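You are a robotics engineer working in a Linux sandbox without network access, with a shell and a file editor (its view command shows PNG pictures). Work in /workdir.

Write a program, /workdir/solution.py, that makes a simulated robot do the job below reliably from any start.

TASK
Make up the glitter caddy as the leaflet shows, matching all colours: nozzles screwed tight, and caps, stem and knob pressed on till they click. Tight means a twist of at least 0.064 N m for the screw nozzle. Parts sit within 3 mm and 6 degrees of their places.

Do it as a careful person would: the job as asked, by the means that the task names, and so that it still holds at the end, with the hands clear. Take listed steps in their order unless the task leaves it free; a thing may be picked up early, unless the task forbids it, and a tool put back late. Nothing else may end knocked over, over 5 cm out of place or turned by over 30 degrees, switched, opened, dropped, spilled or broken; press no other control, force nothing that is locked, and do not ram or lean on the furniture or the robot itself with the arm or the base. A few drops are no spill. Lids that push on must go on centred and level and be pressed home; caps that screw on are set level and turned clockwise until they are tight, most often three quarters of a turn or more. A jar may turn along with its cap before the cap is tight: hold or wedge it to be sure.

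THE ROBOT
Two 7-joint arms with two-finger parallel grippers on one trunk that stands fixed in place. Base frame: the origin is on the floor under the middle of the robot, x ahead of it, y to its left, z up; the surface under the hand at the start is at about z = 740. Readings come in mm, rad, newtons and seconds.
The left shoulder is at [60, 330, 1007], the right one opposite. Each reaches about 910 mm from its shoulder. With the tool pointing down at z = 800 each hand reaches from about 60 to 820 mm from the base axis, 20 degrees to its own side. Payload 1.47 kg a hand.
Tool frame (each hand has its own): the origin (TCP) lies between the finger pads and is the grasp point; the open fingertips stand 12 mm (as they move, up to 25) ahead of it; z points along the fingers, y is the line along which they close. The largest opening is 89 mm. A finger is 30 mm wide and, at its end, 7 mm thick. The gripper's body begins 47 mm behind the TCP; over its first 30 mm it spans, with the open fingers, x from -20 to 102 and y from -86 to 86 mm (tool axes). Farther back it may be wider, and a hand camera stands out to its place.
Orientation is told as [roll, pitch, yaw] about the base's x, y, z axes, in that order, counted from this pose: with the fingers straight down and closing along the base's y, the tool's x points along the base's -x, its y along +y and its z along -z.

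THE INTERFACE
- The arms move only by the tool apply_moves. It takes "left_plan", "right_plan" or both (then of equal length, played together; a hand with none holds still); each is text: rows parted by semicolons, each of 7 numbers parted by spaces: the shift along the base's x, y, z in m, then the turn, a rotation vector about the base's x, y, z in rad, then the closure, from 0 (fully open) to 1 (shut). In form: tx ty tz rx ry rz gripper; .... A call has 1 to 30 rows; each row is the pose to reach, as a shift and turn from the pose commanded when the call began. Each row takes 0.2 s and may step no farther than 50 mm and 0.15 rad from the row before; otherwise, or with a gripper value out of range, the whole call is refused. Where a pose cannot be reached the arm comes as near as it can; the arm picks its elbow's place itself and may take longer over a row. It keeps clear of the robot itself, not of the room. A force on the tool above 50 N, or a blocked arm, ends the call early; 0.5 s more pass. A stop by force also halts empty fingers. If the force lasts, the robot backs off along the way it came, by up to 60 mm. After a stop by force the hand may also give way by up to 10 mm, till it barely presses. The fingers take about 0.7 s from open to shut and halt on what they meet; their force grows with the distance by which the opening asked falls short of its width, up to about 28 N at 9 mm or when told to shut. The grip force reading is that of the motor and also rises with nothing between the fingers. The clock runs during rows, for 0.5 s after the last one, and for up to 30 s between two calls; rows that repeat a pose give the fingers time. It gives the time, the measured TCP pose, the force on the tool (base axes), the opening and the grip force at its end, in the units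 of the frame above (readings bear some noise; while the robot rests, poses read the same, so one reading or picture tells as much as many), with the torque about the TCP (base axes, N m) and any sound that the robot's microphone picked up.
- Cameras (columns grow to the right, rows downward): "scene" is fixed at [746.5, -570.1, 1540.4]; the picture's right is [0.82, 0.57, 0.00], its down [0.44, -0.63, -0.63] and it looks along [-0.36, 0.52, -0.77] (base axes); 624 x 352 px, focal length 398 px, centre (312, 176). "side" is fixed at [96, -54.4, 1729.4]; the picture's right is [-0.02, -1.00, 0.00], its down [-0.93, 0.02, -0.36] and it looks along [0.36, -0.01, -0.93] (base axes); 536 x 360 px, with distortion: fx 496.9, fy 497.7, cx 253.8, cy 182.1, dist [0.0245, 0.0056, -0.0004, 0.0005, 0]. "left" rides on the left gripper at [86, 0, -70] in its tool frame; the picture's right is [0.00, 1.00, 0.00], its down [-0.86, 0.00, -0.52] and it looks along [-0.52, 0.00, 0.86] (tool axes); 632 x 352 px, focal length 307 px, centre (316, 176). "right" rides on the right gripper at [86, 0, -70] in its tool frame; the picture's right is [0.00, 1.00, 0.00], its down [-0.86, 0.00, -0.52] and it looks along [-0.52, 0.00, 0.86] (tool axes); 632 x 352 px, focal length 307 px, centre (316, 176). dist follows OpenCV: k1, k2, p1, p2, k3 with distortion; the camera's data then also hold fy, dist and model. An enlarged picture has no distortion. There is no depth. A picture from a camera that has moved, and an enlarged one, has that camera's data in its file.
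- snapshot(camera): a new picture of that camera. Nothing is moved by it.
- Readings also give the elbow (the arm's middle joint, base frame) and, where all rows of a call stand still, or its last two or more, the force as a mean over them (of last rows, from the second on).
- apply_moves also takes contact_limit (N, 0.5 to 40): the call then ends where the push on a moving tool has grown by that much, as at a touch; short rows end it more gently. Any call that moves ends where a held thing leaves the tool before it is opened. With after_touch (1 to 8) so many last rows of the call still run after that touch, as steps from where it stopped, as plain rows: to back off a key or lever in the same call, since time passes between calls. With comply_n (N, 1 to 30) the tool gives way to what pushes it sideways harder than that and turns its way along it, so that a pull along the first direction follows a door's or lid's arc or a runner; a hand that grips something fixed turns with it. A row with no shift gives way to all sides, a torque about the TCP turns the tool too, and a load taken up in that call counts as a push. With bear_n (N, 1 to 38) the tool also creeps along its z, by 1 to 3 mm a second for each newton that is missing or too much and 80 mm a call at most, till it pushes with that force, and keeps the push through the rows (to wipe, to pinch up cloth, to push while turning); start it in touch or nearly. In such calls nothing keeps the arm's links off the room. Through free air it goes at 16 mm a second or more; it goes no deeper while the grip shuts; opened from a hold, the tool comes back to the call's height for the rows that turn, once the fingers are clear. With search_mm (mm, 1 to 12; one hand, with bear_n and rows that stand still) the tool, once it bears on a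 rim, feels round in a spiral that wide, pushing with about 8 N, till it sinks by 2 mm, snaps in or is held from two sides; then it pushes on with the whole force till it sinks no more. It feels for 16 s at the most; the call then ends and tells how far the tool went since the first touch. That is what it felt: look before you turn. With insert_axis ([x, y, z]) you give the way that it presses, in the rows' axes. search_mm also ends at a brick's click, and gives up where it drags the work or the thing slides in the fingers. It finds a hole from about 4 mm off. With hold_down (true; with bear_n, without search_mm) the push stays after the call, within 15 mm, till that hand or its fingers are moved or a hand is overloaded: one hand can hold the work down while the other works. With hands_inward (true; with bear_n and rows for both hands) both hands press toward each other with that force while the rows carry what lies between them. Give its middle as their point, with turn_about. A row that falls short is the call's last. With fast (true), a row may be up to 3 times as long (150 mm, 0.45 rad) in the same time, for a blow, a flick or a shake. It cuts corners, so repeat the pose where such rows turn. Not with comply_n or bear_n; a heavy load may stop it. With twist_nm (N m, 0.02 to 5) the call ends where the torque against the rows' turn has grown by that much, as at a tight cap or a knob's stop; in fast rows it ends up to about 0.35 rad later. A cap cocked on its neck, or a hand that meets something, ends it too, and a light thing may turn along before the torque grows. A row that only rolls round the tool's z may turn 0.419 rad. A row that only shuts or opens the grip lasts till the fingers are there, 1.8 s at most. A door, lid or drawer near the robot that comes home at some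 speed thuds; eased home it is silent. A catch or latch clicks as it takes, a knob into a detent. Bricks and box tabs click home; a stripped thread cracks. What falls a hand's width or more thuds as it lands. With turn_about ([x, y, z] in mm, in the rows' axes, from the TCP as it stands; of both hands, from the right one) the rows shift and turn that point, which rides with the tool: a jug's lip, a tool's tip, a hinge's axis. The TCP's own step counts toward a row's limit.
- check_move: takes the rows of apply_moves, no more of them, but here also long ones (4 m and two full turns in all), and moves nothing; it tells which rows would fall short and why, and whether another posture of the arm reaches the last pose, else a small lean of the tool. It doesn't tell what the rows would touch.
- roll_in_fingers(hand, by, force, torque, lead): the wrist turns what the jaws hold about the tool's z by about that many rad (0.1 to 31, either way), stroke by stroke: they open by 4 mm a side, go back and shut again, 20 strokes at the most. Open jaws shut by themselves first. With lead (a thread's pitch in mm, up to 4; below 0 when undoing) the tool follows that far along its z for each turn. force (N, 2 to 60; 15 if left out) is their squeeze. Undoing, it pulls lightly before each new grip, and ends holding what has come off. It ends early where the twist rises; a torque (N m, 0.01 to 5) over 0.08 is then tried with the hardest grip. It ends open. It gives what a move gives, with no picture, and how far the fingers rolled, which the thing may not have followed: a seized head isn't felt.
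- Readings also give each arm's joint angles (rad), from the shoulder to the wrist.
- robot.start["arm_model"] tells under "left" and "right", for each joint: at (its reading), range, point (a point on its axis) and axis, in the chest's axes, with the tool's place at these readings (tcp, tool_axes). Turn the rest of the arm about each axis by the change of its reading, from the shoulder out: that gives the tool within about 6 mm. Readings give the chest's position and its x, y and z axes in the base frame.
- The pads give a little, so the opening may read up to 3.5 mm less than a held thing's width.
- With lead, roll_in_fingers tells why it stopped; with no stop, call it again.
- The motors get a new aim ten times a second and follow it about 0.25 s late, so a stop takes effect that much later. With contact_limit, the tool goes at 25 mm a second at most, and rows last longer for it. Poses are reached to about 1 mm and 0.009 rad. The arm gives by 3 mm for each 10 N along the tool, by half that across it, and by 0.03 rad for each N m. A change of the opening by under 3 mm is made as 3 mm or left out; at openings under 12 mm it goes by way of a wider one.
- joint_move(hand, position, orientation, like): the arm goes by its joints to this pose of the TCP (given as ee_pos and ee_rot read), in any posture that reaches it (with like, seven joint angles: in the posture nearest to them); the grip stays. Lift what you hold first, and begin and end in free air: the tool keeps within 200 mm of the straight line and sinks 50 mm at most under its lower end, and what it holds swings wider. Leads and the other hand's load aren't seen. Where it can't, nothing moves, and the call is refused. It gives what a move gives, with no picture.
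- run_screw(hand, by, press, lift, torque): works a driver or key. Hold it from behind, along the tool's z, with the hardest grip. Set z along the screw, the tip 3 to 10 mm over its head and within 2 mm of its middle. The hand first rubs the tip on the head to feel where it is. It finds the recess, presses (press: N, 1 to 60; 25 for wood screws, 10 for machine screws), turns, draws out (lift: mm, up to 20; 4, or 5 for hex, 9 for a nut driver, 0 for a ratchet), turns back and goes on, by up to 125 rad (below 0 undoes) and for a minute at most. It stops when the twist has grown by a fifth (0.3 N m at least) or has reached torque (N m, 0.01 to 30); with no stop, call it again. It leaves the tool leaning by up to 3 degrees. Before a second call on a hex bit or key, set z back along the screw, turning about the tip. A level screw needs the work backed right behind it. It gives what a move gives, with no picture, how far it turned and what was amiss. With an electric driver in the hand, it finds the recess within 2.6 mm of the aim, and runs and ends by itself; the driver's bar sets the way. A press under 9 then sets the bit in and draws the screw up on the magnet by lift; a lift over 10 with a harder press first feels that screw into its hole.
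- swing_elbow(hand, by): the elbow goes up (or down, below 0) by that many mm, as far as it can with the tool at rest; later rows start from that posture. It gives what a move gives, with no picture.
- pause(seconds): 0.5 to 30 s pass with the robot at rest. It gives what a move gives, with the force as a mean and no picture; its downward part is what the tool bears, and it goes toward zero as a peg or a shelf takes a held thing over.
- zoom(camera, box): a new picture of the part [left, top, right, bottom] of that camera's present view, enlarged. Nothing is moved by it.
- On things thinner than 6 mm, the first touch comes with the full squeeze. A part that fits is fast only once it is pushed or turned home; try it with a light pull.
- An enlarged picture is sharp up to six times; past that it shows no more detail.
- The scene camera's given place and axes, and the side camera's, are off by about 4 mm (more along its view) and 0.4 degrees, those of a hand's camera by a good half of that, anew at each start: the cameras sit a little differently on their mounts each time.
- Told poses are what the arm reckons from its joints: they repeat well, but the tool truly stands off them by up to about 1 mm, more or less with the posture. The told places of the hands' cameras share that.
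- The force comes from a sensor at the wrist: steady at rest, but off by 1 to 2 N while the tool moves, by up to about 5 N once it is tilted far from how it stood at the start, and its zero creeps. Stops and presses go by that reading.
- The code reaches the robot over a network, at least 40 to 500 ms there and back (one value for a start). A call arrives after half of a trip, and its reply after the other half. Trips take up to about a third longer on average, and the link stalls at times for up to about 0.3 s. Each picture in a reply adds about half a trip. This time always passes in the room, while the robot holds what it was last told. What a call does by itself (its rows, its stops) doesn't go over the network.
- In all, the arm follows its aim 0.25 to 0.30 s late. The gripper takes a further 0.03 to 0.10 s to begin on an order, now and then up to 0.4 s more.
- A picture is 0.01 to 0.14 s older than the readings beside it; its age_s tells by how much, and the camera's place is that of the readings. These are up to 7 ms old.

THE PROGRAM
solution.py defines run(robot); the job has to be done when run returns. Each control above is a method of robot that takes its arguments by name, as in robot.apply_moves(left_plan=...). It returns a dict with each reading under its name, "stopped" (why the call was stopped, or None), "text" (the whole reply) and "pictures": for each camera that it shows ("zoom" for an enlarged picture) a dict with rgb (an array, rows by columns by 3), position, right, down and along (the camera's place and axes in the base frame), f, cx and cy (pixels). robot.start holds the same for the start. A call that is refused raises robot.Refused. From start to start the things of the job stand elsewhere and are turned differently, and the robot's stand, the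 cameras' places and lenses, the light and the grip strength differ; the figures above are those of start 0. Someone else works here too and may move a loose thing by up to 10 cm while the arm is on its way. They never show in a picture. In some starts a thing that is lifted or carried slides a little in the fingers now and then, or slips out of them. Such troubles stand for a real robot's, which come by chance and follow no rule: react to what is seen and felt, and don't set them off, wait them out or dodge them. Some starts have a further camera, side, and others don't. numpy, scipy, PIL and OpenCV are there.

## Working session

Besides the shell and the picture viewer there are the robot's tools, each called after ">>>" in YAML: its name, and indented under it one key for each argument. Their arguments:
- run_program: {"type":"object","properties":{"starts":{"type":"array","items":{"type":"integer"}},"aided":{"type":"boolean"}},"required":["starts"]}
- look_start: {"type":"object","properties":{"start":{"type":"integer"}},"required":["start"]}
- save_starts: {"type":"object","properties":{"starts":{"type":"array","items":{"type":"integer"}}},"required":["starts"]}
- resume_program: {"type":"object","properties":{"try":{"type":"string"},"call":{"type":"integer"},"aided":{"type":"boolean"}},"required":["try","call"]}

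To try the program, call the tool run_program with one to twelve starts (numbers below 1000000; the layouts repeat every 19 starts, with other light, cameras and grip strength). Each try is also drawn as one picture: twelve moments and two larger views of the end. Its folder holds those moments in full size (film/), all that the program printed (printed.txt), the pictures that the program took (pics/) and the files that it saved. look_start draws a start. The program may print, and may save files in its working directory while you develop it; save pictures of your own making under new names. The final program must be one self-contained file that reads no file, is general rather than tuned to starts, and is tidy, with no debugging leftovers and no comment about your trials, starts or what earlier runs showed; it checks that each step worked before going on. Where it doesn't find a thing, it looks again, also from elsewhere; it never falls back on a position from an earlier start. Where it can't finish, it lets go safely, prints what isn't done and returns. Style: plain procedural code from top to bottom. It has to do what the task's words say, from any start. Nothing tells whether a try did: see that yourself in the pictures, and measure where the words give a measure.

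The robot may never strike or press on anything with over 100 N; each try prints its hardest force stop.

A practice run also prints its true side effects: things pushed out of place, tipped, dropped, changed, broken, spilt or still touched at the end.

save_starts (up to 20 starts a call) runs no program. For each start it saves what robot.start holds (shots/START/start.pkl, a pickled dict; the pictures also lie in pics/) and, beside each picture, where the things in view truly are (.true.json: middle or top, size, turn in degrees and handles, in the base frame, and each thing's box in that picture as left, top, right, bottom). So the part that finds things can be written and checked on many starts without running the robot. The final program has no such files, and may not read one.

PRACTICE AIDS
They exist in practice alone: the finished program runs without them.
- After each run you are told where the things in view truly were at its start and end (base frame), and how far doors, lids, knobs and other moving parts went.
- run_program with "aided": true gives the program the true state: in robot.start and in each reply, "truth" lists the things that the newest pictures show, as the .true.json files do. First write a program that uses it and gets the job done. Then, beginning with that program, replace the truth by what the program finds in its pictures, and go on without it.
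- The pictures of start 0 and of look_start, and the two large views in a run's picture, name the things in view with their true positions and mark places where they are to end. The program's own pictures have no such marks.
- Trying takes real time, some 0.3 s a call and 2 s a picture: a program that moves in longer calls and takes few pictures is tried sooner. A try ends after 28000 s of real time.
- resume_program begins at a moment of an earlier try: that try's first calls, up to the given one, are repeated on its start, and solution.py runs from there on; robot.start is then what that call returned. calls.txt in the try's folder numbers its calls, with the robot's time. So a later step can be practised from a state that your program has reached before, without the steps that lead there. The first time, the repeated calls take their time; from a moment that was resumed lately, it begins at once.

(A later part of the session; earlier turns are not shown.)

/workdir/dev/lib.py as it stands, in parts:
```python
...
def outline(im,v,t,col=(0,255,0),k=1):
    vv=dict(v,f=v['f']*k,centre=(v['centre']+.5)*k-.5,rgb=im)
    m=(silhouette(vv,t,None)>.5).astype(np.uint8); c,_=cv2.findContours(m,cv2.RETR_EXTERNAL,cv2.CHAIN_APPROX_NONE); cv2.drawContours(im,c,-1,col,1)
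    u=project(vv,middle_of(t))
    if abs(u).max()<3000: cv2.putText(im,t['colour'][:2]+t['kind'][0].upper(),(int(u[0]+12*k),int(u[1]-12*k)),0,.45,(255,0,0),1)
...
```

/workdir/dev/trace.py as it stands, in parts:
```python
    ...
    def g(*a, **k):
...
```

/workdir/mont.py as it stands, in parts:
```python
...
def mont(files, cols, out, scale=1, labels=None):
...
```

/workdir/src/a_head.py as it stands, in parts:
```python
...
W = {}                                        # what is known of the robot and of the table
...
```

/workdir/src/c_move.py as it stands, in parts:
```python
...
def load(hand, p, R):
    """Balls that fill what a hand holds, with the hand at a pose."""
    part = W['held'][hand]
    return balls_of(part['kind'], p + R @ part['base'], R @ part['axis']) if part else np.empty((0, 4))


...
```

```bash
cd /workdir; sed -n '166,214p;460,466p' runs/025_start60/trace.txt | cut -c1-230; echo; sed -n '540,900p' runs/025_start60/trace.txt | cut -c1-200 | head -230
```

```text
  712.3 #409   pick_up left <yellow nozzle [ 422.8 -206.7  755.8] az47 el0> [ 424.9 -204.5  774.8] R(227,52,-0)
  723.1 #415    = still_there True 
  728.3 #418      . l conta=3.00 [ 424.5 -204.2  773.9] F [ 0.  -0.1  0.2] Tz-0.059 w 28.8  
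  729.4 #419      . l  [ 424.6 -204.2  774.1] F [-0.1 -0.3  0.3] Tz-0.058 w 19.1  
  730.8 #420   set_on left
  730.8 #421      held [ 422.1 -205.5  780.2] [('nozzle', [422.0, -204.0, 780.0], -45.0, 90)]
  740.8 #427      held [494.1  33.6 852.9] [('nozzle', [493.0, 33.0, 856.0], -139.0, 3)]
  745.5 #430      . l conta=3.00 [479.5  21.2 836.3] F [ 0.  -0.5  0.7] Tz-0.029 w 19.1  
  745.5 #430    !! set_on the yellow nozzle met nothing at its place
  745.5 #430   free_hands
  746.9 #431    put_down left
  759.1 #437       . l conta=2 [480.2 -81.8 777.7] F [-0.6 -0.4  0.1] Tz-0.056 w 19.1 STOP stopped in row 10 (left hand): the force on the tool changed by as much as was asked; the  
  760.2 #438       . l  [480.2 -81.7 777.8] F [-0.3 -0.1  0.4] Tz-0.042 w 29.9  
  772.8 #446   = inspect <yellow nozzle [478.2 -82.  757.7] az28 el8> [('nozzle', [479.0, -82.0, 759.0], -61.0, 90)]
  772.8 #446   check_caddy left
  783.4 #451    find_caddy left
  792.2 #456     caddy [492.9  89.  331.2] [('caddy', [492.0, 88.0, 762.0], -89.0, 0)]
  792.2 #456   pick_up left <yellow nozzle [478.2 -82.  755.8] az28 el0> [480.9 -80.6 774.8] R(208,52,0)
  797.8 #460    = still_there True 
  800.7 #461      . l conta=3.00 [480.9 -80.4 775. ] F [-0.4 -0.4  0.5] Tz-0.044 w 29.9  
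  801.9 #462      . l  [481.  -80.4 775.1] F [-0.4 -0.1  0.4] Tz-0.037 w 19.1  
  803.2 #463   set_on left
  803.2 #464      held [478.4 -81.7 780.4] [('nozzle', [479.0, -81.0, 784.0], -76.0, 90)]
  813.2 #470      held [494.2  34.  854.1] [('nozzle', [491.0, 32.0, 856.0], -140.0, 1)]
  817.0 #473      . l conta=3.00 [480.9  20.4 847.1] F [-0.9  0.2  1.6] Tz0.005 w 18.4 STOP stopped in row 3 (left hand): the force on the tool changed by as much as was asked; the c 
  818.4 #474      . l conta=4 [480.8  20.3 847.1] F [-0.6  0.2  0.5] Tz-0.024 w 18.4 STOP stopped in row 3 (left hand): the force on the tool changed by as much as was asked; the c 
  823.0 #478      . l conta=3.00 [479.4  20.5 847.3] F [-0.3  0.1  1.5] Tz-0.015 w 18.4 STOP stopped in row 3 (left hand): the force on the tool changed by as much as was asked; the c 
  824.4 #479      . l conta=4 [479.5  20.4 847.3] F [0.3 0.2 1.1] Tz-0.026 w 18.4 STOP stopped in row 3 (left hand): the force on the tool changed by as much as was asked; the c 
  829.2 #483      . l conta=3.00 [479.8  19.7 847.3] F [-0.8  0.2  1.2] Tz-0.001 w 18.4 STOP stopped in row 3 (left hand): the force on the tool changed by as much as was asked; the c 
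  830.6 #484      . l conta=4 [479.8  19.7 847.3] F [-0.2  0.2  0.7] Tz-0.012 w 18.4 STOP stopped in row 4 (left hand): the force on the tool changed by as much as was asked; the c 
  835.2 #488      . l conta=3.00 [481.4  22.7 846.3] F [0.1 0.3 0.4] Tz-0.021 w 18.4 STOP stopped in row 3 (left hand): the force on the tool changed by as much as was asked; the c 
  838.1 #489      . l conta=4 [481.1  23.2 836.1] F [-0.4 -0.2  0.2] Tz-0.037 w 18.4  
  838.1 #489    !! set_on the yellow nozzle met nothing at its place
  838.1 #489   free_hands
  839.4 #490    put_down left
  852.2 #496       . l conta=2 [ 428.8 -129.8  774.2] F [-0.2  0.1  0. ] Tz-0.049 w 18.4 STOP stopped in row 12 (left hand): the force on the tool changed by as much as was asked; the  
  853.4 #497       . l  [ 428.8 -129.8  774.2] F [-0.2 -0.1 -0.2] Tz-0.064 w 29.5  
  867.9 #507   = inspect <yellow nozzle [ 432.4 -124.5  755.5] az61 el-5> [('nozzle', [433.0, -124.0, 756.0], -30.0, 90)]
  867.9 #507   check_caddy left
  877.8 #512     caddy [492.7  88.2 331.2] [('caddy', [492.0, 88.0, 762.0], -89.0, 0)]
  877.8 #512   pick_up left <yellow nozzle [ 432.4 -124.5  755.8] az61 el0> [ 433.9 -121.8  774.8] R(241,52,0)
  888.3 #518    = still_there True 
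  893.4 #521      . l conta=3.00 [ 433.3 -121.7  775.1] F [-0.6  0.3  0.1] Tz-0.062 w 29.5  
  894.8 #522      . l  [ 433.5 -121.7  775.4] F [-0.5  0.3  0.3] Tz-0.065 w 19.1  
  896.1 #523   set_on left
  896.1 #524      held [ 431.6 -124.2  780.4] [('nozzle', [431.0, -124.0, 780.0], -30.0, 90)]
  906.3 #530      held [494.1  34.  852.4] [('nozzle', [494.0, 34.0, 854.0], -130.0, 1)]
  911.4 #533      . l conta=3.00 [479.1  20.  837.4] F [-0.5  0.1  0.8] Tz-0.024 w 19.1 STOP stopped in row 8 (left hand): the force on the tool changed by as much as was asked; the c 
  912.6 #534     . l  [479.1  20.  837.3] F [-0.3  0.2  0.5] Tz-0.026 w 30.2  
 1721.4 #986   pick_up right <blue nozzle [ 504.7 -187.4  755.8] az-2 el0> [ 497.2 -187.1  772.6] R(20,0,0)
 1729.3 #991    = still_there True 
 1734.5 #994      . r conta=3.00 [ 497.  -186.7  772.8] F [0.1 0.2 0.5] Tz-0.010 w 30.2  
 1735.6 #995      . r  [ 497.  -186.4  773. ] F [0.3 0.2 0.6] Tz-0.010 w 22.3  
 1736.8 #996      . r  [ 497.  -186.4  773. ] F [0.3 0.1 0.7] Tz0.000 w 33.1  
 1738.2 #997    !! pick_up the fingers missed the blue nozzle
 1738.2 #997   free_hands

 2017.5 #1153   = still_there True 
 2022.6 #1156     . r conta=3.00 [355.8 -25.  774.1] F [1.3 1.2 0.2] Tz-0.020 w 25.2  
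 2023.7 #1157     . r  [355.9 -25.  774.1] F [1.3 1.2 0.3] Tz-0.028 w 14.0  
 2025.1 #1158  set_on right
 2025.1 #1159     held [355.3 -18.3 778.3] [('cap', [355.0, -19.0, 778.0], 2.0, 91)]
 2033.6 #1165     held [449.8  52.3 865.5] [('cap', [451.0, 52.0, 866.0], 147.0, 1)]
 2040.1 #1168     . r conta=3.00 [430.1  57.2 842.8] F [2.  0.9 0. ] Tz0.009 w 14.0 STOP stopped in row 16 (right hand): the force on the tool changed by as much as was asked; the 
 2041.3 #1169    . r  [430.1  57.2 842.8] F [ 2.1  1.  -0.3] Tz0.010 w 25.2  
 2042.8 #1170  press_on cap green
 2042.8 #1170   check_caddy right
 2045.8 #1172     caddy [497.3  82.1 331.8] [('caddy', [498.0, 82.0, 762.0], -88.0, 0)]
 2055.0 #1176     . r conta=3.00 [450.5  54.3 870.7] F [-0.1  0.2  1.4] Tz-0.020 w 0.0 STOP stopped in row 17 (right hand): the force on the tool changed by as much as was asked; the 
 2055.0 #1176   push_home right
 2055.9 #1177      . r  [450.2  53.6 870.6] F [-0.3  1.1  3.4] Tz-0.020 w 0.0  
 2056.8 #1178      . r  [450.4  53.9 870.3] F [-0.5  0.7  7.5] Tz-0.020 w 0.0  
 2057.8 #1179      . r  [450.6  53.7 870.1] F [-0.5  0.6 10.6] Tz-0.021 w 0.0  
 2058.7 #1180      . r  [450.1  53.8 869.9] F [ 0.2  0.6 12.9] Tz-0.021 w 0.0  
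 2059.7 #1181      . r  [450.1  53.7 868.9] F [ 0.9  0.2 14.9] Tz-0.012 w 0.0  snap
 2060.6 #1182      . r  [450.2  53.4 869.7] F [-0.1  0.6  0.4] Tz-0.010 w 0.0  
 2060.6 #1182   = push_home True 
 2061.7 #1183 fit cap yellow
 2075.2 #1192  = inspect <yellow cap [303.1 370.  753.5] az64 el0> [('cap', [303.0, 370.0, 753.0], -26.0, 90)]
 2075.2 #1192  pick_up left <yellow cap [303.1 370.  753.5] az64 el0> [305.5 364.  776.1] R(244,-0,12)
 2081.1 #1196   = still_there True 
 2086.2 #1199     . l conta=3.00 [305.5 363.5 775.5] F [0.5 0.  0.1] Tz0.004 w 25.2  
 2087.6 #1200     . l  [305.4 363.5 775.5] F [ 0.2 -0.3  0.5] Tz-0.006 w 14.4  
 2088.9 #1201  put_down left
 2105.6 #1205     . l conta=2 [548.8 262.7 776.7] F [ 0.  -0.6  0.6] Tz0.000 w 14.4 STOP stopped in row 11 (left hand): the force on the tool changed by as much as was asked; the  
 2106.7 #1206     . l  [548.8 262.7 776.6] F [-0.2 -0.7  0.4] Tz0.010 w 25.2  
 2119.1 #1215  = inspect <yellow cap [552.6 265.7 753.6] az60 el-0> [('cap', [552.0, 265.0, 753.0], -30.0, 90)]
 2119.1 #1215  check_caddy left
 2121.9 #1217    caddy [498.7  82.5 331.8] [('caddy', [498.0, 82.0, 762.0], -88.0, 0)]
 2121.9 #1217  pick_up left <yellow cap [552.6 265.7 753.5] az60 el0> [557.6 274.3 773. ] R(240,60,0)
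 2124.8 #1219   = still_there True 
 2129.8 #1222     . l conta=3.00 [558.3 274.4 773.5] F [-0.4  0.   0.1] Tz-0.068 w 25.2  
 2131.1 #1223     . l  [558.3 274.5 773.6] F [-0.4 -0.1  0.1] Tz-0.059 w 14.4  
 2132.5 #1224  set_on left
 2132.5 #1225     held [552.1 265.2 779. ] [('cap', [552.0, 265.0, 779.0], -30.0, 90)]
 2142.1 #1231     held [500.2  27.  865.9] [('cap', [500.0, 27.0, 866.0], -123.0, 0)]
 2148.6 #1234     . l conta=3.00 [485.3  13.7 846.2] F [ 0.3 -0.1  0.6] Tz-0.020 w 14.4 STOP stopped in row 16 (left hand): the force on the tool changed by as much as was asked; the  
 2149.7 #1235    . l  [485.2  13.7 846.2] F [ 0.4 -0.1  0.3] Tz-0.025 w 25.6  
 2151.2 #1236  press_on cap yellow
 2151.2 #1236   check_caddy left
 2154.0 #1238     caddy [498.7  82.6 331.9] [('caddy', [498.0, 82.0, 762.0], -88.0, 0)]
 2162.8 #1242     . l conta=3.00 [501.2  26.3 871. ] F [-0.2  0.2  0.7] Tz0.010 w 0.0 STOP stopped in row 17 (left hand): the force on the tool changed by as much as was asked; the  
 2162.8 #1242   push_home left
 2163.8 #1243      . l  [500.6  26.7 870.7] F [0.2 0.  2.8] Tz0.010 w 0.0  
 2164.7 #1244      . l  [500.6  26.5 870.4] F [-0.1  0.2  7. ] Tz0.010 w 0.0  
 2165.7 #1245      . l  [500.3  26.6 870.3] F [ 0.4 -0.1  9.5] Tz0.000 w 0.0  
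 2166.6 #1246      . l  [500.1  26.9 869.3] F [ 0.1 -0.7 11.3] Tz0.000 w 0.0  snap
 2167.7 #1247      . l  [500.9  27.  871. ] F [ 0.3 -0.2 -0.1] Tz0.000 w 0.0  
 2167.7 #1247   = push_home True 
 2168.6 #1248 fit cap red
 2180.1 #1255  = inspect <red cap [ 582.3 -106.7  753.6] az56 el-10> [('cap', [583.0, -106.0, 753.0], -36.0, 90)]
 2180.1 #1255  pick_up right <red cap [ 582.3 -106.7  753.5] az56 el0> [ 579.8 -110.3  772.6] R(56,0,0)
 2187.6 #1259   = still_there True 
 2192.8 #1262     . r conta=3.00 [ 579.9 -110.   772.8] F [0.  0.3 0.4] Tz-0.020 w 24.8  
 2194.1 #1263     . r  [ 579.8 -110.   772.7] F [0.1 0.3 0.3] Tz-0.020 w 14.0  
 2195.4 #1264  put_down right
 2209.7 #1268     . r conta=2 [550.1 -29.6 772.5] F [0.3 0.5 1. ] Tz-0.010 w 14.0 STOP stopped in row 12 (right hand): the force on the tool changed by as much as was asked; the 
 2210.8 #1269     . r  [550.1 -29.6 772.4] F [0.3 0.6 0.5] Tz-0.010 w 25.2  
 2223.6 #1278  = inspect <red cap [552.  -33.3 753.5] az-61 el0> [('cap', [553.0, -33.0, 753.0], -151.0, 90)]
 2223.6 #1278  check_caddy right
 2225.9 #1280    caddy [497.2  81.8 331.7] [('caddy', [498.0, 82.0, 762.0], -88.0, 0)]
 2225.9 #1280  pick_up right <red cap [552.  -33.3 753.5] az-61 el0> [556.8 -41.9 773. ] R(119,60,0)
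 2232.2 #1285   = still_there True 
 2237.2 #1288     . r conta=3.00 [556.4 -41.7 772.8] F [0.8 0.4 0.6] Tz-0.025 w 25.2  
 2238.4 #1289     . r  [556.4 -41.8 772.9] F [0.7 0.2 0.5] Tz-0.019 w 14.0  
 2239.7 #1290  set_on right
 2239.7 #1291     held [552.5 -33.4 778.6] [('cap', [553.0, -34.0, 779.0], -151.0, 90)]
 2247.9 #1295     held [545.5  56.3 865.3] [('cap', [545.0, 56.0, 866.0], -11.0, 0)]
 2254.3 #1298     . r conta=3.00 [563.3  46.1 845. ] F [-0.4  0.1  1.3] Tz-0.040 w 14.0 STOP stopped in row 16 (right hand): the force on the tool changed by as much as was asked; the 
 2255.4 #1299    . r  [563.2  46.1 844.9] F [-0.5  0.1  0.7] Tz-0.027 w 25.2  
 2257.0 #1300  press_on cap red
 2257.0 #1300   check_caddy right
 2260.0 #1302     caddy [497.1  81.7 331.7] [('caddy', [498.0, 82.0, 762.0], -88.0, 0)]
 2268.6 #1306     . r conta=3.00 [545.3  56.2 870.7] F [0.3 0.1 0.9] Tz-0.020 w 0.0 STOP stopped in row 16 (right hand): the force on the tool changed by as much as was asked; the 
 2268.6 #1306   push_home right
 2269.5 #1307      . r  [545.   55.6 870.6] F [0.3 0.6 2.6] Tz-0.020 w 0.0  
 2270.5 #1308      . r  [545.4  55.8 870.3] F [0.1 0.5 6.3] Tz-0.019 w 0.0  
 2271.4 #1309      . r  [545.4  55.8 870.2] F [0.2 0.4 8.5] Tz-0.020 w 0.0  
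 2272.3 #1310      . r  [545.1  55.2 870. ] F [ 0.6  0.6 10.8] Tz-0.020 w 0.0  
 2273.3 #1311      . r  [544.7  55.3 869.1] F [ 1.6  1.  12.6] Tz-0.019 w 0.0  snap
 2274.2 #1312      . r  [544.6  55.3 869.8] F [0.3 0.4 0.5] Tz-0.020 w 0.0  
 2274.2 #1312   = push_home True 
 2275.3 #1313 fit cap white
 2288.3 #1322  = inspect <white cap [455.  399.  753.5] az103 el0> []
 2288.3 #1322  check_caddy left
 2294.0 #1326    caddy [498.9  82.3 331.8] [('caddy', [498.0, 82.0, 762.0], -88.0, 0)]
 2294.0 #1326  pick_up left <white cap [455.  399.  753.5] az103 el0> [453.4 405.9 774.4] R(-77,54,-0)
 2301.2 #1331   = still_there True 
 2306.3 #1334     . l conta=3.00 [453.4 406.7 775.2] F [-0.3 -0.4  0.2] Tz0.002 w 24.8  
 2307.4 #1335     . l  [453.4 406.8 775.3] F [-0.2 -0.6  0.5] Tz0.006 w 14.0  
 2308.8 #1336  set_on left
 2308.8 #1337     held [454.9 398.1 777.9] []
 2316.5 #1341     held [545.5 111.2 865.7] []
 2323.0 #1344     . l conta=3.00 [565.1 121.7 843.7] F [-0.3  0.2  1.1] Tz-0.032 w 14.0 STOP stopped in row 16 (left hand): the force on the tool changed by as much as was asked; the  
 2324.1 #1345    . l  [564.  121.6 843.8] F [-0.1  0.1  0.2] Tz-0.028 w 25.2  
 2325.7 #1346  press_on cap white
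 2325.7 #1346   check_caddy left
 2331.6 #1351     caddy [498.4  82.3 331.7] [('caddy', [498.0, 82.0, 762.0], -88.0, 0)]
 2341.3 #1355     . l conta=3.00 [545.4 111.  870.9] F [-0.2 -0.3  0.4] Tz0.010 w 0.0 STOP stopped in row 16 (left hand): the force on the tool changed by as much as was asked; the  
 2341.3 #1355   push_home left
 2342.2 #1356      . l  [544.9 111.4 870.8] F [ 0.  -0.2  2.8] Tz0.010 w 0.0  
 2343.2 #1357      . l  [545.4 111.2 870.6] F [-0.4 -0.4  7.2] Tz0.011 w 0.0  
 2344.1 #1358      . l  [545.4 111.3 870.4] F [-0.1 -0.2  9.4] Tz0.010 w 0.0  
 2345.1 #1359      . l  [545.1 110.9 870. ] F [-0.3 -0.2 11.9] Tz0.002 w 0.0  
 2346.0 #1360      . l  [544.8 111.1 869.2] F [ 0.5 -0.3 14.5] Tz0.011 w 0.0  snap
 2346.9 #1361      . l  [544.9 111.1 870.3] F [-0.2 -0.7  0.5] Tz0.020 w 0.0  
 2346.9 #1361   = push_home True 
 2347.9 #1362 fit cap purple
 2361.4 #1371  = inspect <purple cap [ 470.2 -215.3  753.5] az137 el0> []
 2361.4 #1371  check_caddy right
 2367.8 #1375    caddy [497.2  81.8 331.7] [('caddy', [498.0, 82.0, 762.0], -88.0, 0)]
 2367.8 #1375  pick_up right <purple cap [ 470.2 -215.3  753.5] az137 el0> [ 465.  -210.4  774.4] R(-43,54,0)
 2378.5 #1381   = still_there True 
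 2383.7 #1384     . r conta=3.00 [ 465.3 -211.2  774.6] F [ 3.3  0.5 -0.3] Tz0.011 w 24.8  
 2385.1 #1385     . r  [ 465.3 -211.2  774.6] F [ 3.2  0.5 -0.3] Tz0.011 w 14.0  
 2386.4 #1386  set_on right
 2386.4 #1387     held [ 470.4 -215.5  778.4] []
 2394.2 #1392     held [495.4 137.1 864.4] []
 2400.8 #1395     . r conta=3.00 [514.2 126.8 843.2] F [-0.6  0.   1.7] Tz-0.018 w 14.0 STOP stopped in row 17 (right hand): the force on the tool changed by as much as was asked; the 
 2402.0 #1396    . r  [513.4 126.7 843.3] F [-0.5  0.1  0.9] Tz-0.026 w 25.2  
 2403.5 #1397  press_on cap purple
 2403.5 #1397   check_caddy left
 2413.1 #1402     caddy [498.4  82.2 331.7] [('caddy', [498.0, 82.0, 762.0], -88.0, 0)]
 2422.5 #1406     . l conta=3.00 [497.  136.6 870.8] F [0. 0. 1.] Tz0.010 w 0.0 STOP stopped in row 17 (left hand): the force on the tool changed by as much as was asked; the  
 2422.5 #1406   push_home left
 2423.4 #1407      . l  [496.5 137.3 870.7] F [ 0.3 -0.3  3. ] Tz0.010 w 0.0  
 2424.4 #1408      . l  [496.6 137.1 870.3] F [-0.1 -0.2  7.5] Tz0.020 w 0.0  
 2425.3 #1409      . l  [496.7 136.9 870.1] F [-0.1  0.  11. ] Tz0.010 w 0.0  
 2426.3 #1410      . l  [496.8 136.7 869.9] F [-0.1  0.3 13.3] Tz0.010 w 0.0  
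 2427.3 #1411      . l  [496.9 136.4 869.2] F [ 0.1  0.  16.2] Tz0.010 w 0.0  snap
 2428.2 #1412      . l  [496.8 136.6 870.2] F [-0.2 -0.5 -0.2] Tz0.010 w 0.0  
 2428.2 #1412   = push_home True 
 2429.1 #1413 fit cap blue
 2441.4 #1421  = inspect <blue cap [278.5 261.3 747.5] az-90 el0> [('cap', [278.0, 261.0, 747.0], 179.0, 90)]
 2441.4 #1421  pick_up left <blue cap [278.5 261.3 747.5] az-90 el0> [282.1 261.3 770.5] R(-0,-24,0)
 2450.1 #1426   = still_there True 
 2455.2 #1429     . l conta=3.00 [282.2 261.  770.7] F [ 0.3 -0.3  0.5] Tz-0.023 w 29.9  
 2456.3 #1430     . l  [282.3 261.  770.8] F [-0.1 -0.1  0.5] Tz-0.019 w 21.2  
 2457.5 #1431     . l  [282.2 261.  770.8] F [ 0.1 -0.3  0.5] Tz-0.014 w 32.4  
 2458.8 #1432   !! pick_up the fingers missed the blue cap
 2458.8 #1432  free_hands
 2469.9 #1440  = inspect <blue cap [278.5 261.4 747.5] az-91 el0> [('cap', [278.0, 261.0, 747.0], 179.0, 90)]
 2469.9 #1440  pick_up left <blue cap [278.5 261.4 747.5] az-91 el0> [282.2 261.4 770.5] R(-1,-24,0)
 2478.2 #1444   = still_there True 
 2483.3 #1447     . l conta=3.00 [282.7 260.9 770.4] F [ 0.2 -0.2  0.4] Tz-0.018 w 29.2  
 2484.5 #1448     . l  [282.5 261.  770.3] F [ 0.  -0.1  0.6] Tz-0.014 w 20.9  
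 2485.8 #1449  put_down left
 2506.9 #1453     . l conta=2 [546.1 341.8 776.4] F [-0.2  0.   0.9] Tz-0.000 w 20.9 STOP stopped in row 12 (left hand): the force on the tool changed by as much as was asked; the  
 2508.0 #1454     . l  [546.1 341.8 776.4] F [ 0.1 -0.1  0.5] Tz-0.000 w 32.4  
 2516.8 #1461  = inspect <blue cap [555.1 342.  753.5] az-90 el0> [('cap', [555.0, 341.0, 753.0], 180.0, 90)]
 2516.8 #1461  check_caddy left
 2521.6 #1465    caddy [498.4  82.4 331.7] [('caddy', [498.0, 82.0, 762.0], -88.0, 0)]
 2521.6 #1465  pick_up left <blue cap [555.1 342.  753.5] az-90 el0> [555.1 334.9 774.4] R(90,54,0)
 2528.7 #1469   = still_there True 
 2533.8 #1472     . l conta=3.00 [554.6 334.6 774.6] F [ 0.3 -0.5  0.7] Tz-0.033 w 25.2  
 2534.9 #1473     . l  [554.7 334.5 774.8] F [ 0.3 -0.5  1. ] Tz-0.039 w 14.0  
 2536.3 #1474  set_on left
 2536.3 #1475     held [554.8 342.4 778.6] [('cap', [554.0, 341.0, 778.0], -180.0, 90)]
 2544.5 #1481     held [450.  108.9 865.6] [('cap', [449.0, 107.0, 867.0], 168.0, 0)]
 2551.2 #1484     . l conta=3.00 [446.1 128.8 843.6] F [-0.3  0.3  1.2] Tz0.007 w 14.0 STOP stopped in row 17 (left hand): the force on the tool changed by as much as was asked; the  
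 2552.3 #1485    . l  [446.3 128.8 843.6] F [-0.2 -0.1  0.4] Tz0.011 w 25.2  
 2553.8 #1486  press_on cap blue
 2553.8 #1486   check_caddy left
 2557.0 #1488     caddy [498.4  82.4 331.7] [('caddy', [498.0, 82.0, 762.0], -88.0, 0)]
 2566.2 #1492     . l conta=3.00 [450.4 108.5 870.9] F [ 0.1 -0.4  0.9] Tz-0.000 w 0.0 STOP stopped in row 17 (left hand): the force on the tool changed by as much as was asked; the  
 2566.2 #1492   push_home left
 2567.2 #1493      . l  [450.2 108.8 870.7] F [ 0.4 -1.   4.5] Tz0.001 w 0.0  
 2568.1 #1494      . l  [450.6 108.6 870.4] F [ 0.1 -0.7  7.6] Tz0.011 w 0.0  
 2569.1 #1495      . l  [450.1 108.7 869.4] F [ 0.9 -1.   9.1] Tz0.000 w 0.0  snap
 2570.0 #1496      . l  [450.1 108.7 870.4] F [0.8 0.3 0.3] Tz0.010 w 0.0  
 2570.0 #1496   = push_home True 
 2570.9 #1497 fit stem wood
 2575.4 #1501  = inspect <wood stem [345.7 135.1 810.5] az0 el90> []
 2575.4 #1501  check_caddy left
 2577.8 #1503    caddy [498.3  82.4 331.7] [('caddy', [498.0, 82.0, 762.0], -88.0, 0)]
 2577.8 #1503  pick_up left <wood stem [345.7 135.1 810.5] az0 el90> [345.7 135.1 854.1] R(60,0,0)
 2582.8 #1507   = still_there True 
 2589.5 #1510     . l conta=3.00 [345.3 136.  853.9] F [0.1 0.1 0.2] Tz-0.010 w 26.6  
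 2590.7 #1511     . l  [345.9 134.8 854. ] F [0.1 0.3 0.7] Tz-0.000 w 15.8  
 2592.0 #1512  set_on left
 2592.0 #1513     held [345.7 135.5 836. ] []
 2598.6 #1517     held [499.   81.9 849.7] []
 2605.1 #1520     . l conta=3.00 [499.1  82.  863.5] F [ 0.8 -0.6  0.5] Tz-0.010 w 15.8 STOP stopped in row 16 (left hand): the force on the tool changed by as much as was asked; the  
 2605.1 #1520  push_home left
 2606.1 #1521     . l  [498.6  82.2 863.4] F [ 0.5 -0.4  3.3] Tz-0.000 w 15.8  
 2607.0 #1522     . l  [498.7  82.2 863.3] F [0.6 0.  7.6] Tz-0.010 w 15.8  
 2607.9 #1523     . l  [498.4  82.1 862.8] F [-0.2  0.8 10.6] Tz0.001 w 15.8  
 2608.9 #1524     . l  [498.4  82.7 862.3] F [ 1.1  0.9 13.4] Tz-0.010 w 15.8  snap
 2609.8 #1525     . l  [498.6  82.6 862.3] F [ 0.4  0.7 -1.4] Tz-0.010 w 15.8  
 2609.8 #1525  = push_home True 
 2610.9 #1526    . l  [498.8  81.8 863.7] F [0.  0.1 0.2] Tz-0.000 w 26.3  
 2612.5 #1527 fit knob pink
 2627.8 #1536  = inspect <pink knob [ 309.1 -100.3  756. ] az0 el90> []
 2627.8 #1536  check_caddy left
 2632.6 #1540   find_caddy left
 2637.8 #1544   find_caddy left
 2647.0 #1549   find_caddy left
 2655.7 #1554   find_caddy left
 2658.4 #1556   !! check_caddy the caddy cannot be made out
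 2658.4 #1556  free_hands
 2670.6 #1564  = inspect <pink knob [ 309.4 -100.6  756. ] az0 el90> []
 2670.6 #1564  check_caddy left
 2675.2 #1568   find_caddy left
 2680.5 #1572   find_caddy left
 2689.8 #1577   find_caddy left
 2698.7 #1582   find_caddy left
 2701.5 #1584   !! check_caddy the caddy cannot be made out
 2701.5 #1584  free_hands
 2712.3 #1592  = inspect <pink knob [ 309.4 -100.6  756. ] az0 el90> []
 2712.3 #1592  check_caddy left
 2716.9 #1596   find_caddy left
 2722.1 #1600   find_caddy left
 2731.3 #1605   find_caddy left
 2740.2 #1610   find_caddy left
 2743.0 #1612   !! check_caddy the caddy cannot be made out
 2743.0 #1612  free_hands
 2754.0 #1620  = inspect <pink knob [ 309.2 -100.6  756. ] az0 el90> []
 2754.0 #1620  check_caddy left
 2758.5 #1624   find_caddy left
 2763.7 #1628   find_caddy left
 2773.4 #1633   find_caddy left
 2782.2 #1638   find_caddy left
 2785.0 #1640   !! check_caddy the caddy cannot be made out
 2785.0 #1640  free_hands
 2797.3 #1648  = inspect <pink knob [ 309.4 -100.5  756. ] az0 el90> []
 2797.3 #1648  check_caddy left
 2803.4 #1652   find_caddy left
```

```bash
cd /workdir; cat dev/lib.py | head -80; ls runs/025_start60/pics | head -20; ls runs/025_start60/pics | wc -l; cat runs/025_start60/printed.txt | tail -30
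```

```text
import glob,sys,pickle,json,numpy as np
sys.path.insert(0,'/workdir'); from mont import mont
np.set_printoptions(precision=2,suppress=True,linewidth=220)
for f in sorted(glob.glob('/workdir/src/*.py')): exec(compile(open(f).read(),f,'exec'))
def start_of(s): return pickle.load(open(f'/workdir/shots/{s}/start.pkl','rb'))
def truth_of(s):
    out={}
    for f in glob.glob(f'/workdir/shots/{s}/pics/*.true.json'):
        for t in json.load(open(f))['things']: out[(t['name'],tuple(t['centre']))]=t
    return list(out.values())
class Fake:
    Refused=RuntimeError
    def __init__(s,st): s.start=st
def data(s):
    f=sorted(glob.glob(f'/workdir/runs/*_start{s}/log.pkl'))[-1]; D=pickle.load(open(f,'rb')); begin(Fake(D['start'])); W['mat']=D['mat']; W['wall']=D['mat'][1]-681; W['board']=D['board']; [v.setdefault('load',[]) for v in D['log']]; return D
SETS=[19,20,21,22,23,24,25,26,27,28,29,31,33,34,35,36,37]
KIND={'glitter bottle':'bottle','screw nozzle':'nozzle','nozzle cap':'cap'}
def prepared(s):
    D=data(s); M=pickle.load(open('/workdir/dev/mounts.pkl','rb'))
    for h in HANDS:
        V=[v for v in D['log'] if v['name']=='cal' and v['hand']==h]
        if len(V)>1: hues(V[1])
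    for h in HANDS:
        V=[v for v in D['log'] if v['name']=='cal' and v['hand']==h]
        if (s,h) not in M and len(V)>0:
            V=V+[v for v in D['log'][4:5] if v['hand']==h]; M[s,h]=solve_mount([(v,*fit_caddy(v)) for v in V])[0]
    D['log']=[corrected(v,M.get((s,v['hand']),np.zeros(7))) for v in D['log']]
    W['caddy']=fit_caddy([v for v in D['log'] if v['name']=='cal'][0])[0]
    return D
def outline(im,v,t,col=(0,255,0),k=1):
    vv=dict(v,f=v['f']*k,centre=(v['centre']+.5)*k-.5,rgb=im)
    m=(silhouette(vv,t,None)>.5).astype(np.uint8); c,_=cv2.findContours(m,cv2.RETR_EXTERNAL,cv2.CHAIN_APPROX_NONE); cv2.drawContours(im,c,-1,col,1)
    u=project(vv,middle_of(t))
    if abs(u).max()<3000: cv2.putText(im,t['colour'][:2]+t['kind'][0].upper(),(int(u[0]+12*k),int(u[1]-12*k)),0,.45,(255,0,0),1)
CSETS=[38,39,40,44,45,49,51,53,55,56]
def close(s):
    D=pickle.load(open(sorted(glob.glob(f'/workdir/runs/*_start{s}/close.pkl'))[-1],'rb')); begin(Fake(D['start'])); W.update(D['W']); return D
def true_of(v,t,d=14):
    nm={'bottle':'glitter bottle','nozzle':'screw nozzle','cap':'nozzle cap'}.get(t['kind'],t['kind'])
    c=[x for x in v['truth'] if nm in x['name'] and norm(middle_of(t)-x['centre'])<d]
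    return c[0] if c else None
000_left.json
000_left.png
000_right.json
000_right.png
000_scene.json
000_scene.png
000_side.json
000_side.png
006_zoom.json
006_zoom.png
009_zoom.json
009_zoom.png
012_zoom.json
012_zoom.png
015_zoom.json
015_zoom.png
019_zoom.json
019_zoom.png
023_zoom.json
023_zoom.png
560
the yellow nozzle met nothing at its place; trying again
the yellow nozzle met nothing at its place; trying again
the fingers missed the blue nozzle; trying again
the fingers missed the blue cap; trying again
the caddy cannot be made out; trying again
the caddy cannot be made out; trying again
the caddy cannot be made out; trying again
the caddy cannot be made out; trying again
the caddy cannot be made out; trying again
the caddy cannot be made out; trying again
the caddy cannot be made out; trying again
the caddy cannot be made out; trying again
giving up: the pink knob could not be fitted
not done: pink knob
t 2960.6 calls 1754 cpu 141
```

```bash
cd /workdir; cat >> dev/lib.py <<'E'
def run_views(d):
    d=glob.glob(f'/workdir/runs/{d}')[0]
    V=pickle.load(open(d+'/views.pkl','rb'))
    for v in V: v['dir']=d
    return V
def with_rgb(v):
    f=f"{v['dir']}/pics/{v['call']:03d}_zoom.png"
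    return dict(v,rgb=cv2.imread(f)[...,::-1].copy())
def restore(v):
    f=sorted(glob.glob(v['dir']+'/W_*.pkl'))
    f=[g for g in f if int(g.split('W_')[-1][:4])<=v['call']][-1:] or f[:1]
    W.clear(); W.update(pickle.load(open(f[0],'rb'))); W.update(pickle.loads(v['state']))
E
cat mont.py; cat > dev/t20.py <<'E'
from lib import *
V=run_views('025_start60')
ims=[]
for v in V:
    if 400<=v['call']<=531 and (v['held'] or 'inspect' in v['ctx'] or 'pick_up' in v['ctx']):
        v=with_rgb(v); im=v['rgb'].copy(); cv2.putText(im,str(v['call'])+' '+v['ctx'][-1],(5,20),0,.6,(255,0,0),2)
        if v['held']:
            p,R=v['tool']; h=v['held']; outline(im,v,dict(h,base=p+R@h['base'],axis=R@h['axis']))
        ims.append(im)
print(len(ims), ims[0].shape)
import inspect as I
E
cd dev; python t20.py
```

```text
import sys, cv2, numpy as np
def mont(files, cols, out, scale=1, labels=None):
    ims=[cv2.imread(f) if isinstance(f,str) else f for f in files]
    if scale!=1: ims=[cv2.resize(i,None,fx=scale,fy=scale,interpolation=cv2.INTER_CUBIC if scale>1 else cv2.INTER_AREA) for i in ims]
    h=max(i.shape[0] for i in ims); w=max(i.shape[1] for i in ims)
    rows=(len(ims)+cols-1)//cols
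    M=np.zeros((rows*h,cols*w,3),np.uint8)
    for k,i in enumerate(ims):
        i=i.copy()
        lab=labels[k] if labels else (files[k][-28:] if isinstance(files[k],str) else str(k))
        cv2.putText(i,lab,(3,12),0,0.4,(0,255,255),1)
        M[k//cols*h:k//cols*h+i.shape[0],k%cols*w:k%cols*w+i.shape[1]]=i
    cv2.imwrite(out,M)
if __name__=='__main__':
    mont(sys.argv[4:],int(sys.argv[2]),sys.argv[1],float(sys.argv[3]))[ WARN:0@0.335] global loadsave.cpp:275 findDecoder imread_('/workdir/runs/025_start60/pics/404_zoom.png'): can't open/read file: check file path/integrity
Traceback (most recent call last):
  File "/workdir/dev/t20.py", line 6, in <module>
    v=with_rgb(v); im=v['rgb'].copy(); cv2.putText(im,str(v['call'])+' '+v['ctx'][-1],(5,20),0,.6,(255,0,0),2)
  File "/workdir/dev/lib.py", line 49, in with_rgb
    return dict(v,rgb=cv2.imread(f)[...,::-1].copy())
                      ~~~~~~~~~~~~~^^^^^^^^^^
TypeError: 'NoneType' object is not subscriptable
```

```bash
cd /workdir; ls runs/025_start60/pics | grep png | sed -n '60,100p' | tr '\n' ' '; grep -n zoom runs/025_start60/calls.txt | sed -n '55,75p' | cut -c1-120; cd dev; python - <<'E'
from lib import *
V=run_views('025_start60'); print([v['call'] for v in V][55:100], len(V))
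E
```

```text
1280_zoom.png 1284_zoom.png 1286_zoom.png 1288_zoom.png 128_zoom.png 1294_zoom.png 1300_zoom.png 1307_zoom.png 1322_zoom.png 1324_zoom.png 1329_zoom.png 133_zoom.png 1344_zoom.png 1348_zoom.png 1350_zoom.png 1355_zoom.png 1361_zoom.png 1365_zoom.png 1372_zoom.png 137_zoom.png 1388_zoom.png 1392_zoom.png 1396_zoom.png 1402_zoom.png 1408_zoom.png 1412_zoom.png 1422_zoom.png 1438_zoom.png 1442_zoom.png 1446_zoom.png 1452_zoom.png 1458_zoom.png 1463_zoom.png 1473_zoom.png 1489_zoom.png 148_zoom.png 1493_zoom.png 1498_zoom.png 1507_zoom.png 150_zoom.png 1512_zoom.png 238:238 402.9 s zoom
240:240 405.2 s zoom
242:242 411.1 s zoom
255:255 435.6 s zoom
260:260 444.2 s zoom
262:262 448.2 s zoom
264:264 451.0 s zoom
270:270 459.1 s zoom
274:274 468.8 s zoom
283:283 483.1 s zoom
288:288 493.8 s zoom
290:290 496.5 s zoom
292:292 499.2 s zoom
294:294 501.5 s zoom
300:300 512.5 s zoom
306:306 520.3 s zoom
311:311 528.1 s zoom
321:321 541.4 s zoom
399:399 694.7 s zoom
404:404 701.2 s zoom
409:409 712.5 s zoom
[240, 242, 255, 260, 262, 264, 270, 274, 283, 288, 290, 292, 294, 300, 306, 311, 321, 399, 404, 409, 415, 421, 427, 444, 446, 451, 453, 456, 460, 464, 470, 503, 507, 512, 518, 524, 530, 540, 619, 623, 627, 631, 637, 643, 650] 276
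```

```bash
cd /workdir/dev; python - <<'E'
import re
s=open('lib.py').read()
s=s.replace("""    for v in V: v['dir']=d
""","""    F=sorted(glob.glob(d+'/pics/*_zoom.png'),key=lambda f:int(f.split('/')[-1].split('_')[0]))
    for v,f in zip(V,F): v['dir']=d; v['file']=f
    if len(V)!=len(F): print('views',len(V),'files',len(F))
""").replace("""    f=f"{v['dir']}/pics/{v['call']:03d}_zoom.png"
    return dict(v,rgb=cv2.imread(f)[...,::-1].copy())""","""    return dict(v,rgb=cv2.imread(v['file'])[...,::-1].copy())""")
s+="""
def show(ims,cols,name='m',scale=1,labels=None):
    mont([i[...,::-1] for i in ims],cols,f'/tmp/{name}.png',scale,labels or ['']*len(ims))
"""
open('lib.py','w').write(s)
E
cat >> t20.py <<'E'
show(ims,4,scale=.75)
E
python t20.py
```

```text
14 (352, 632, 3)
```

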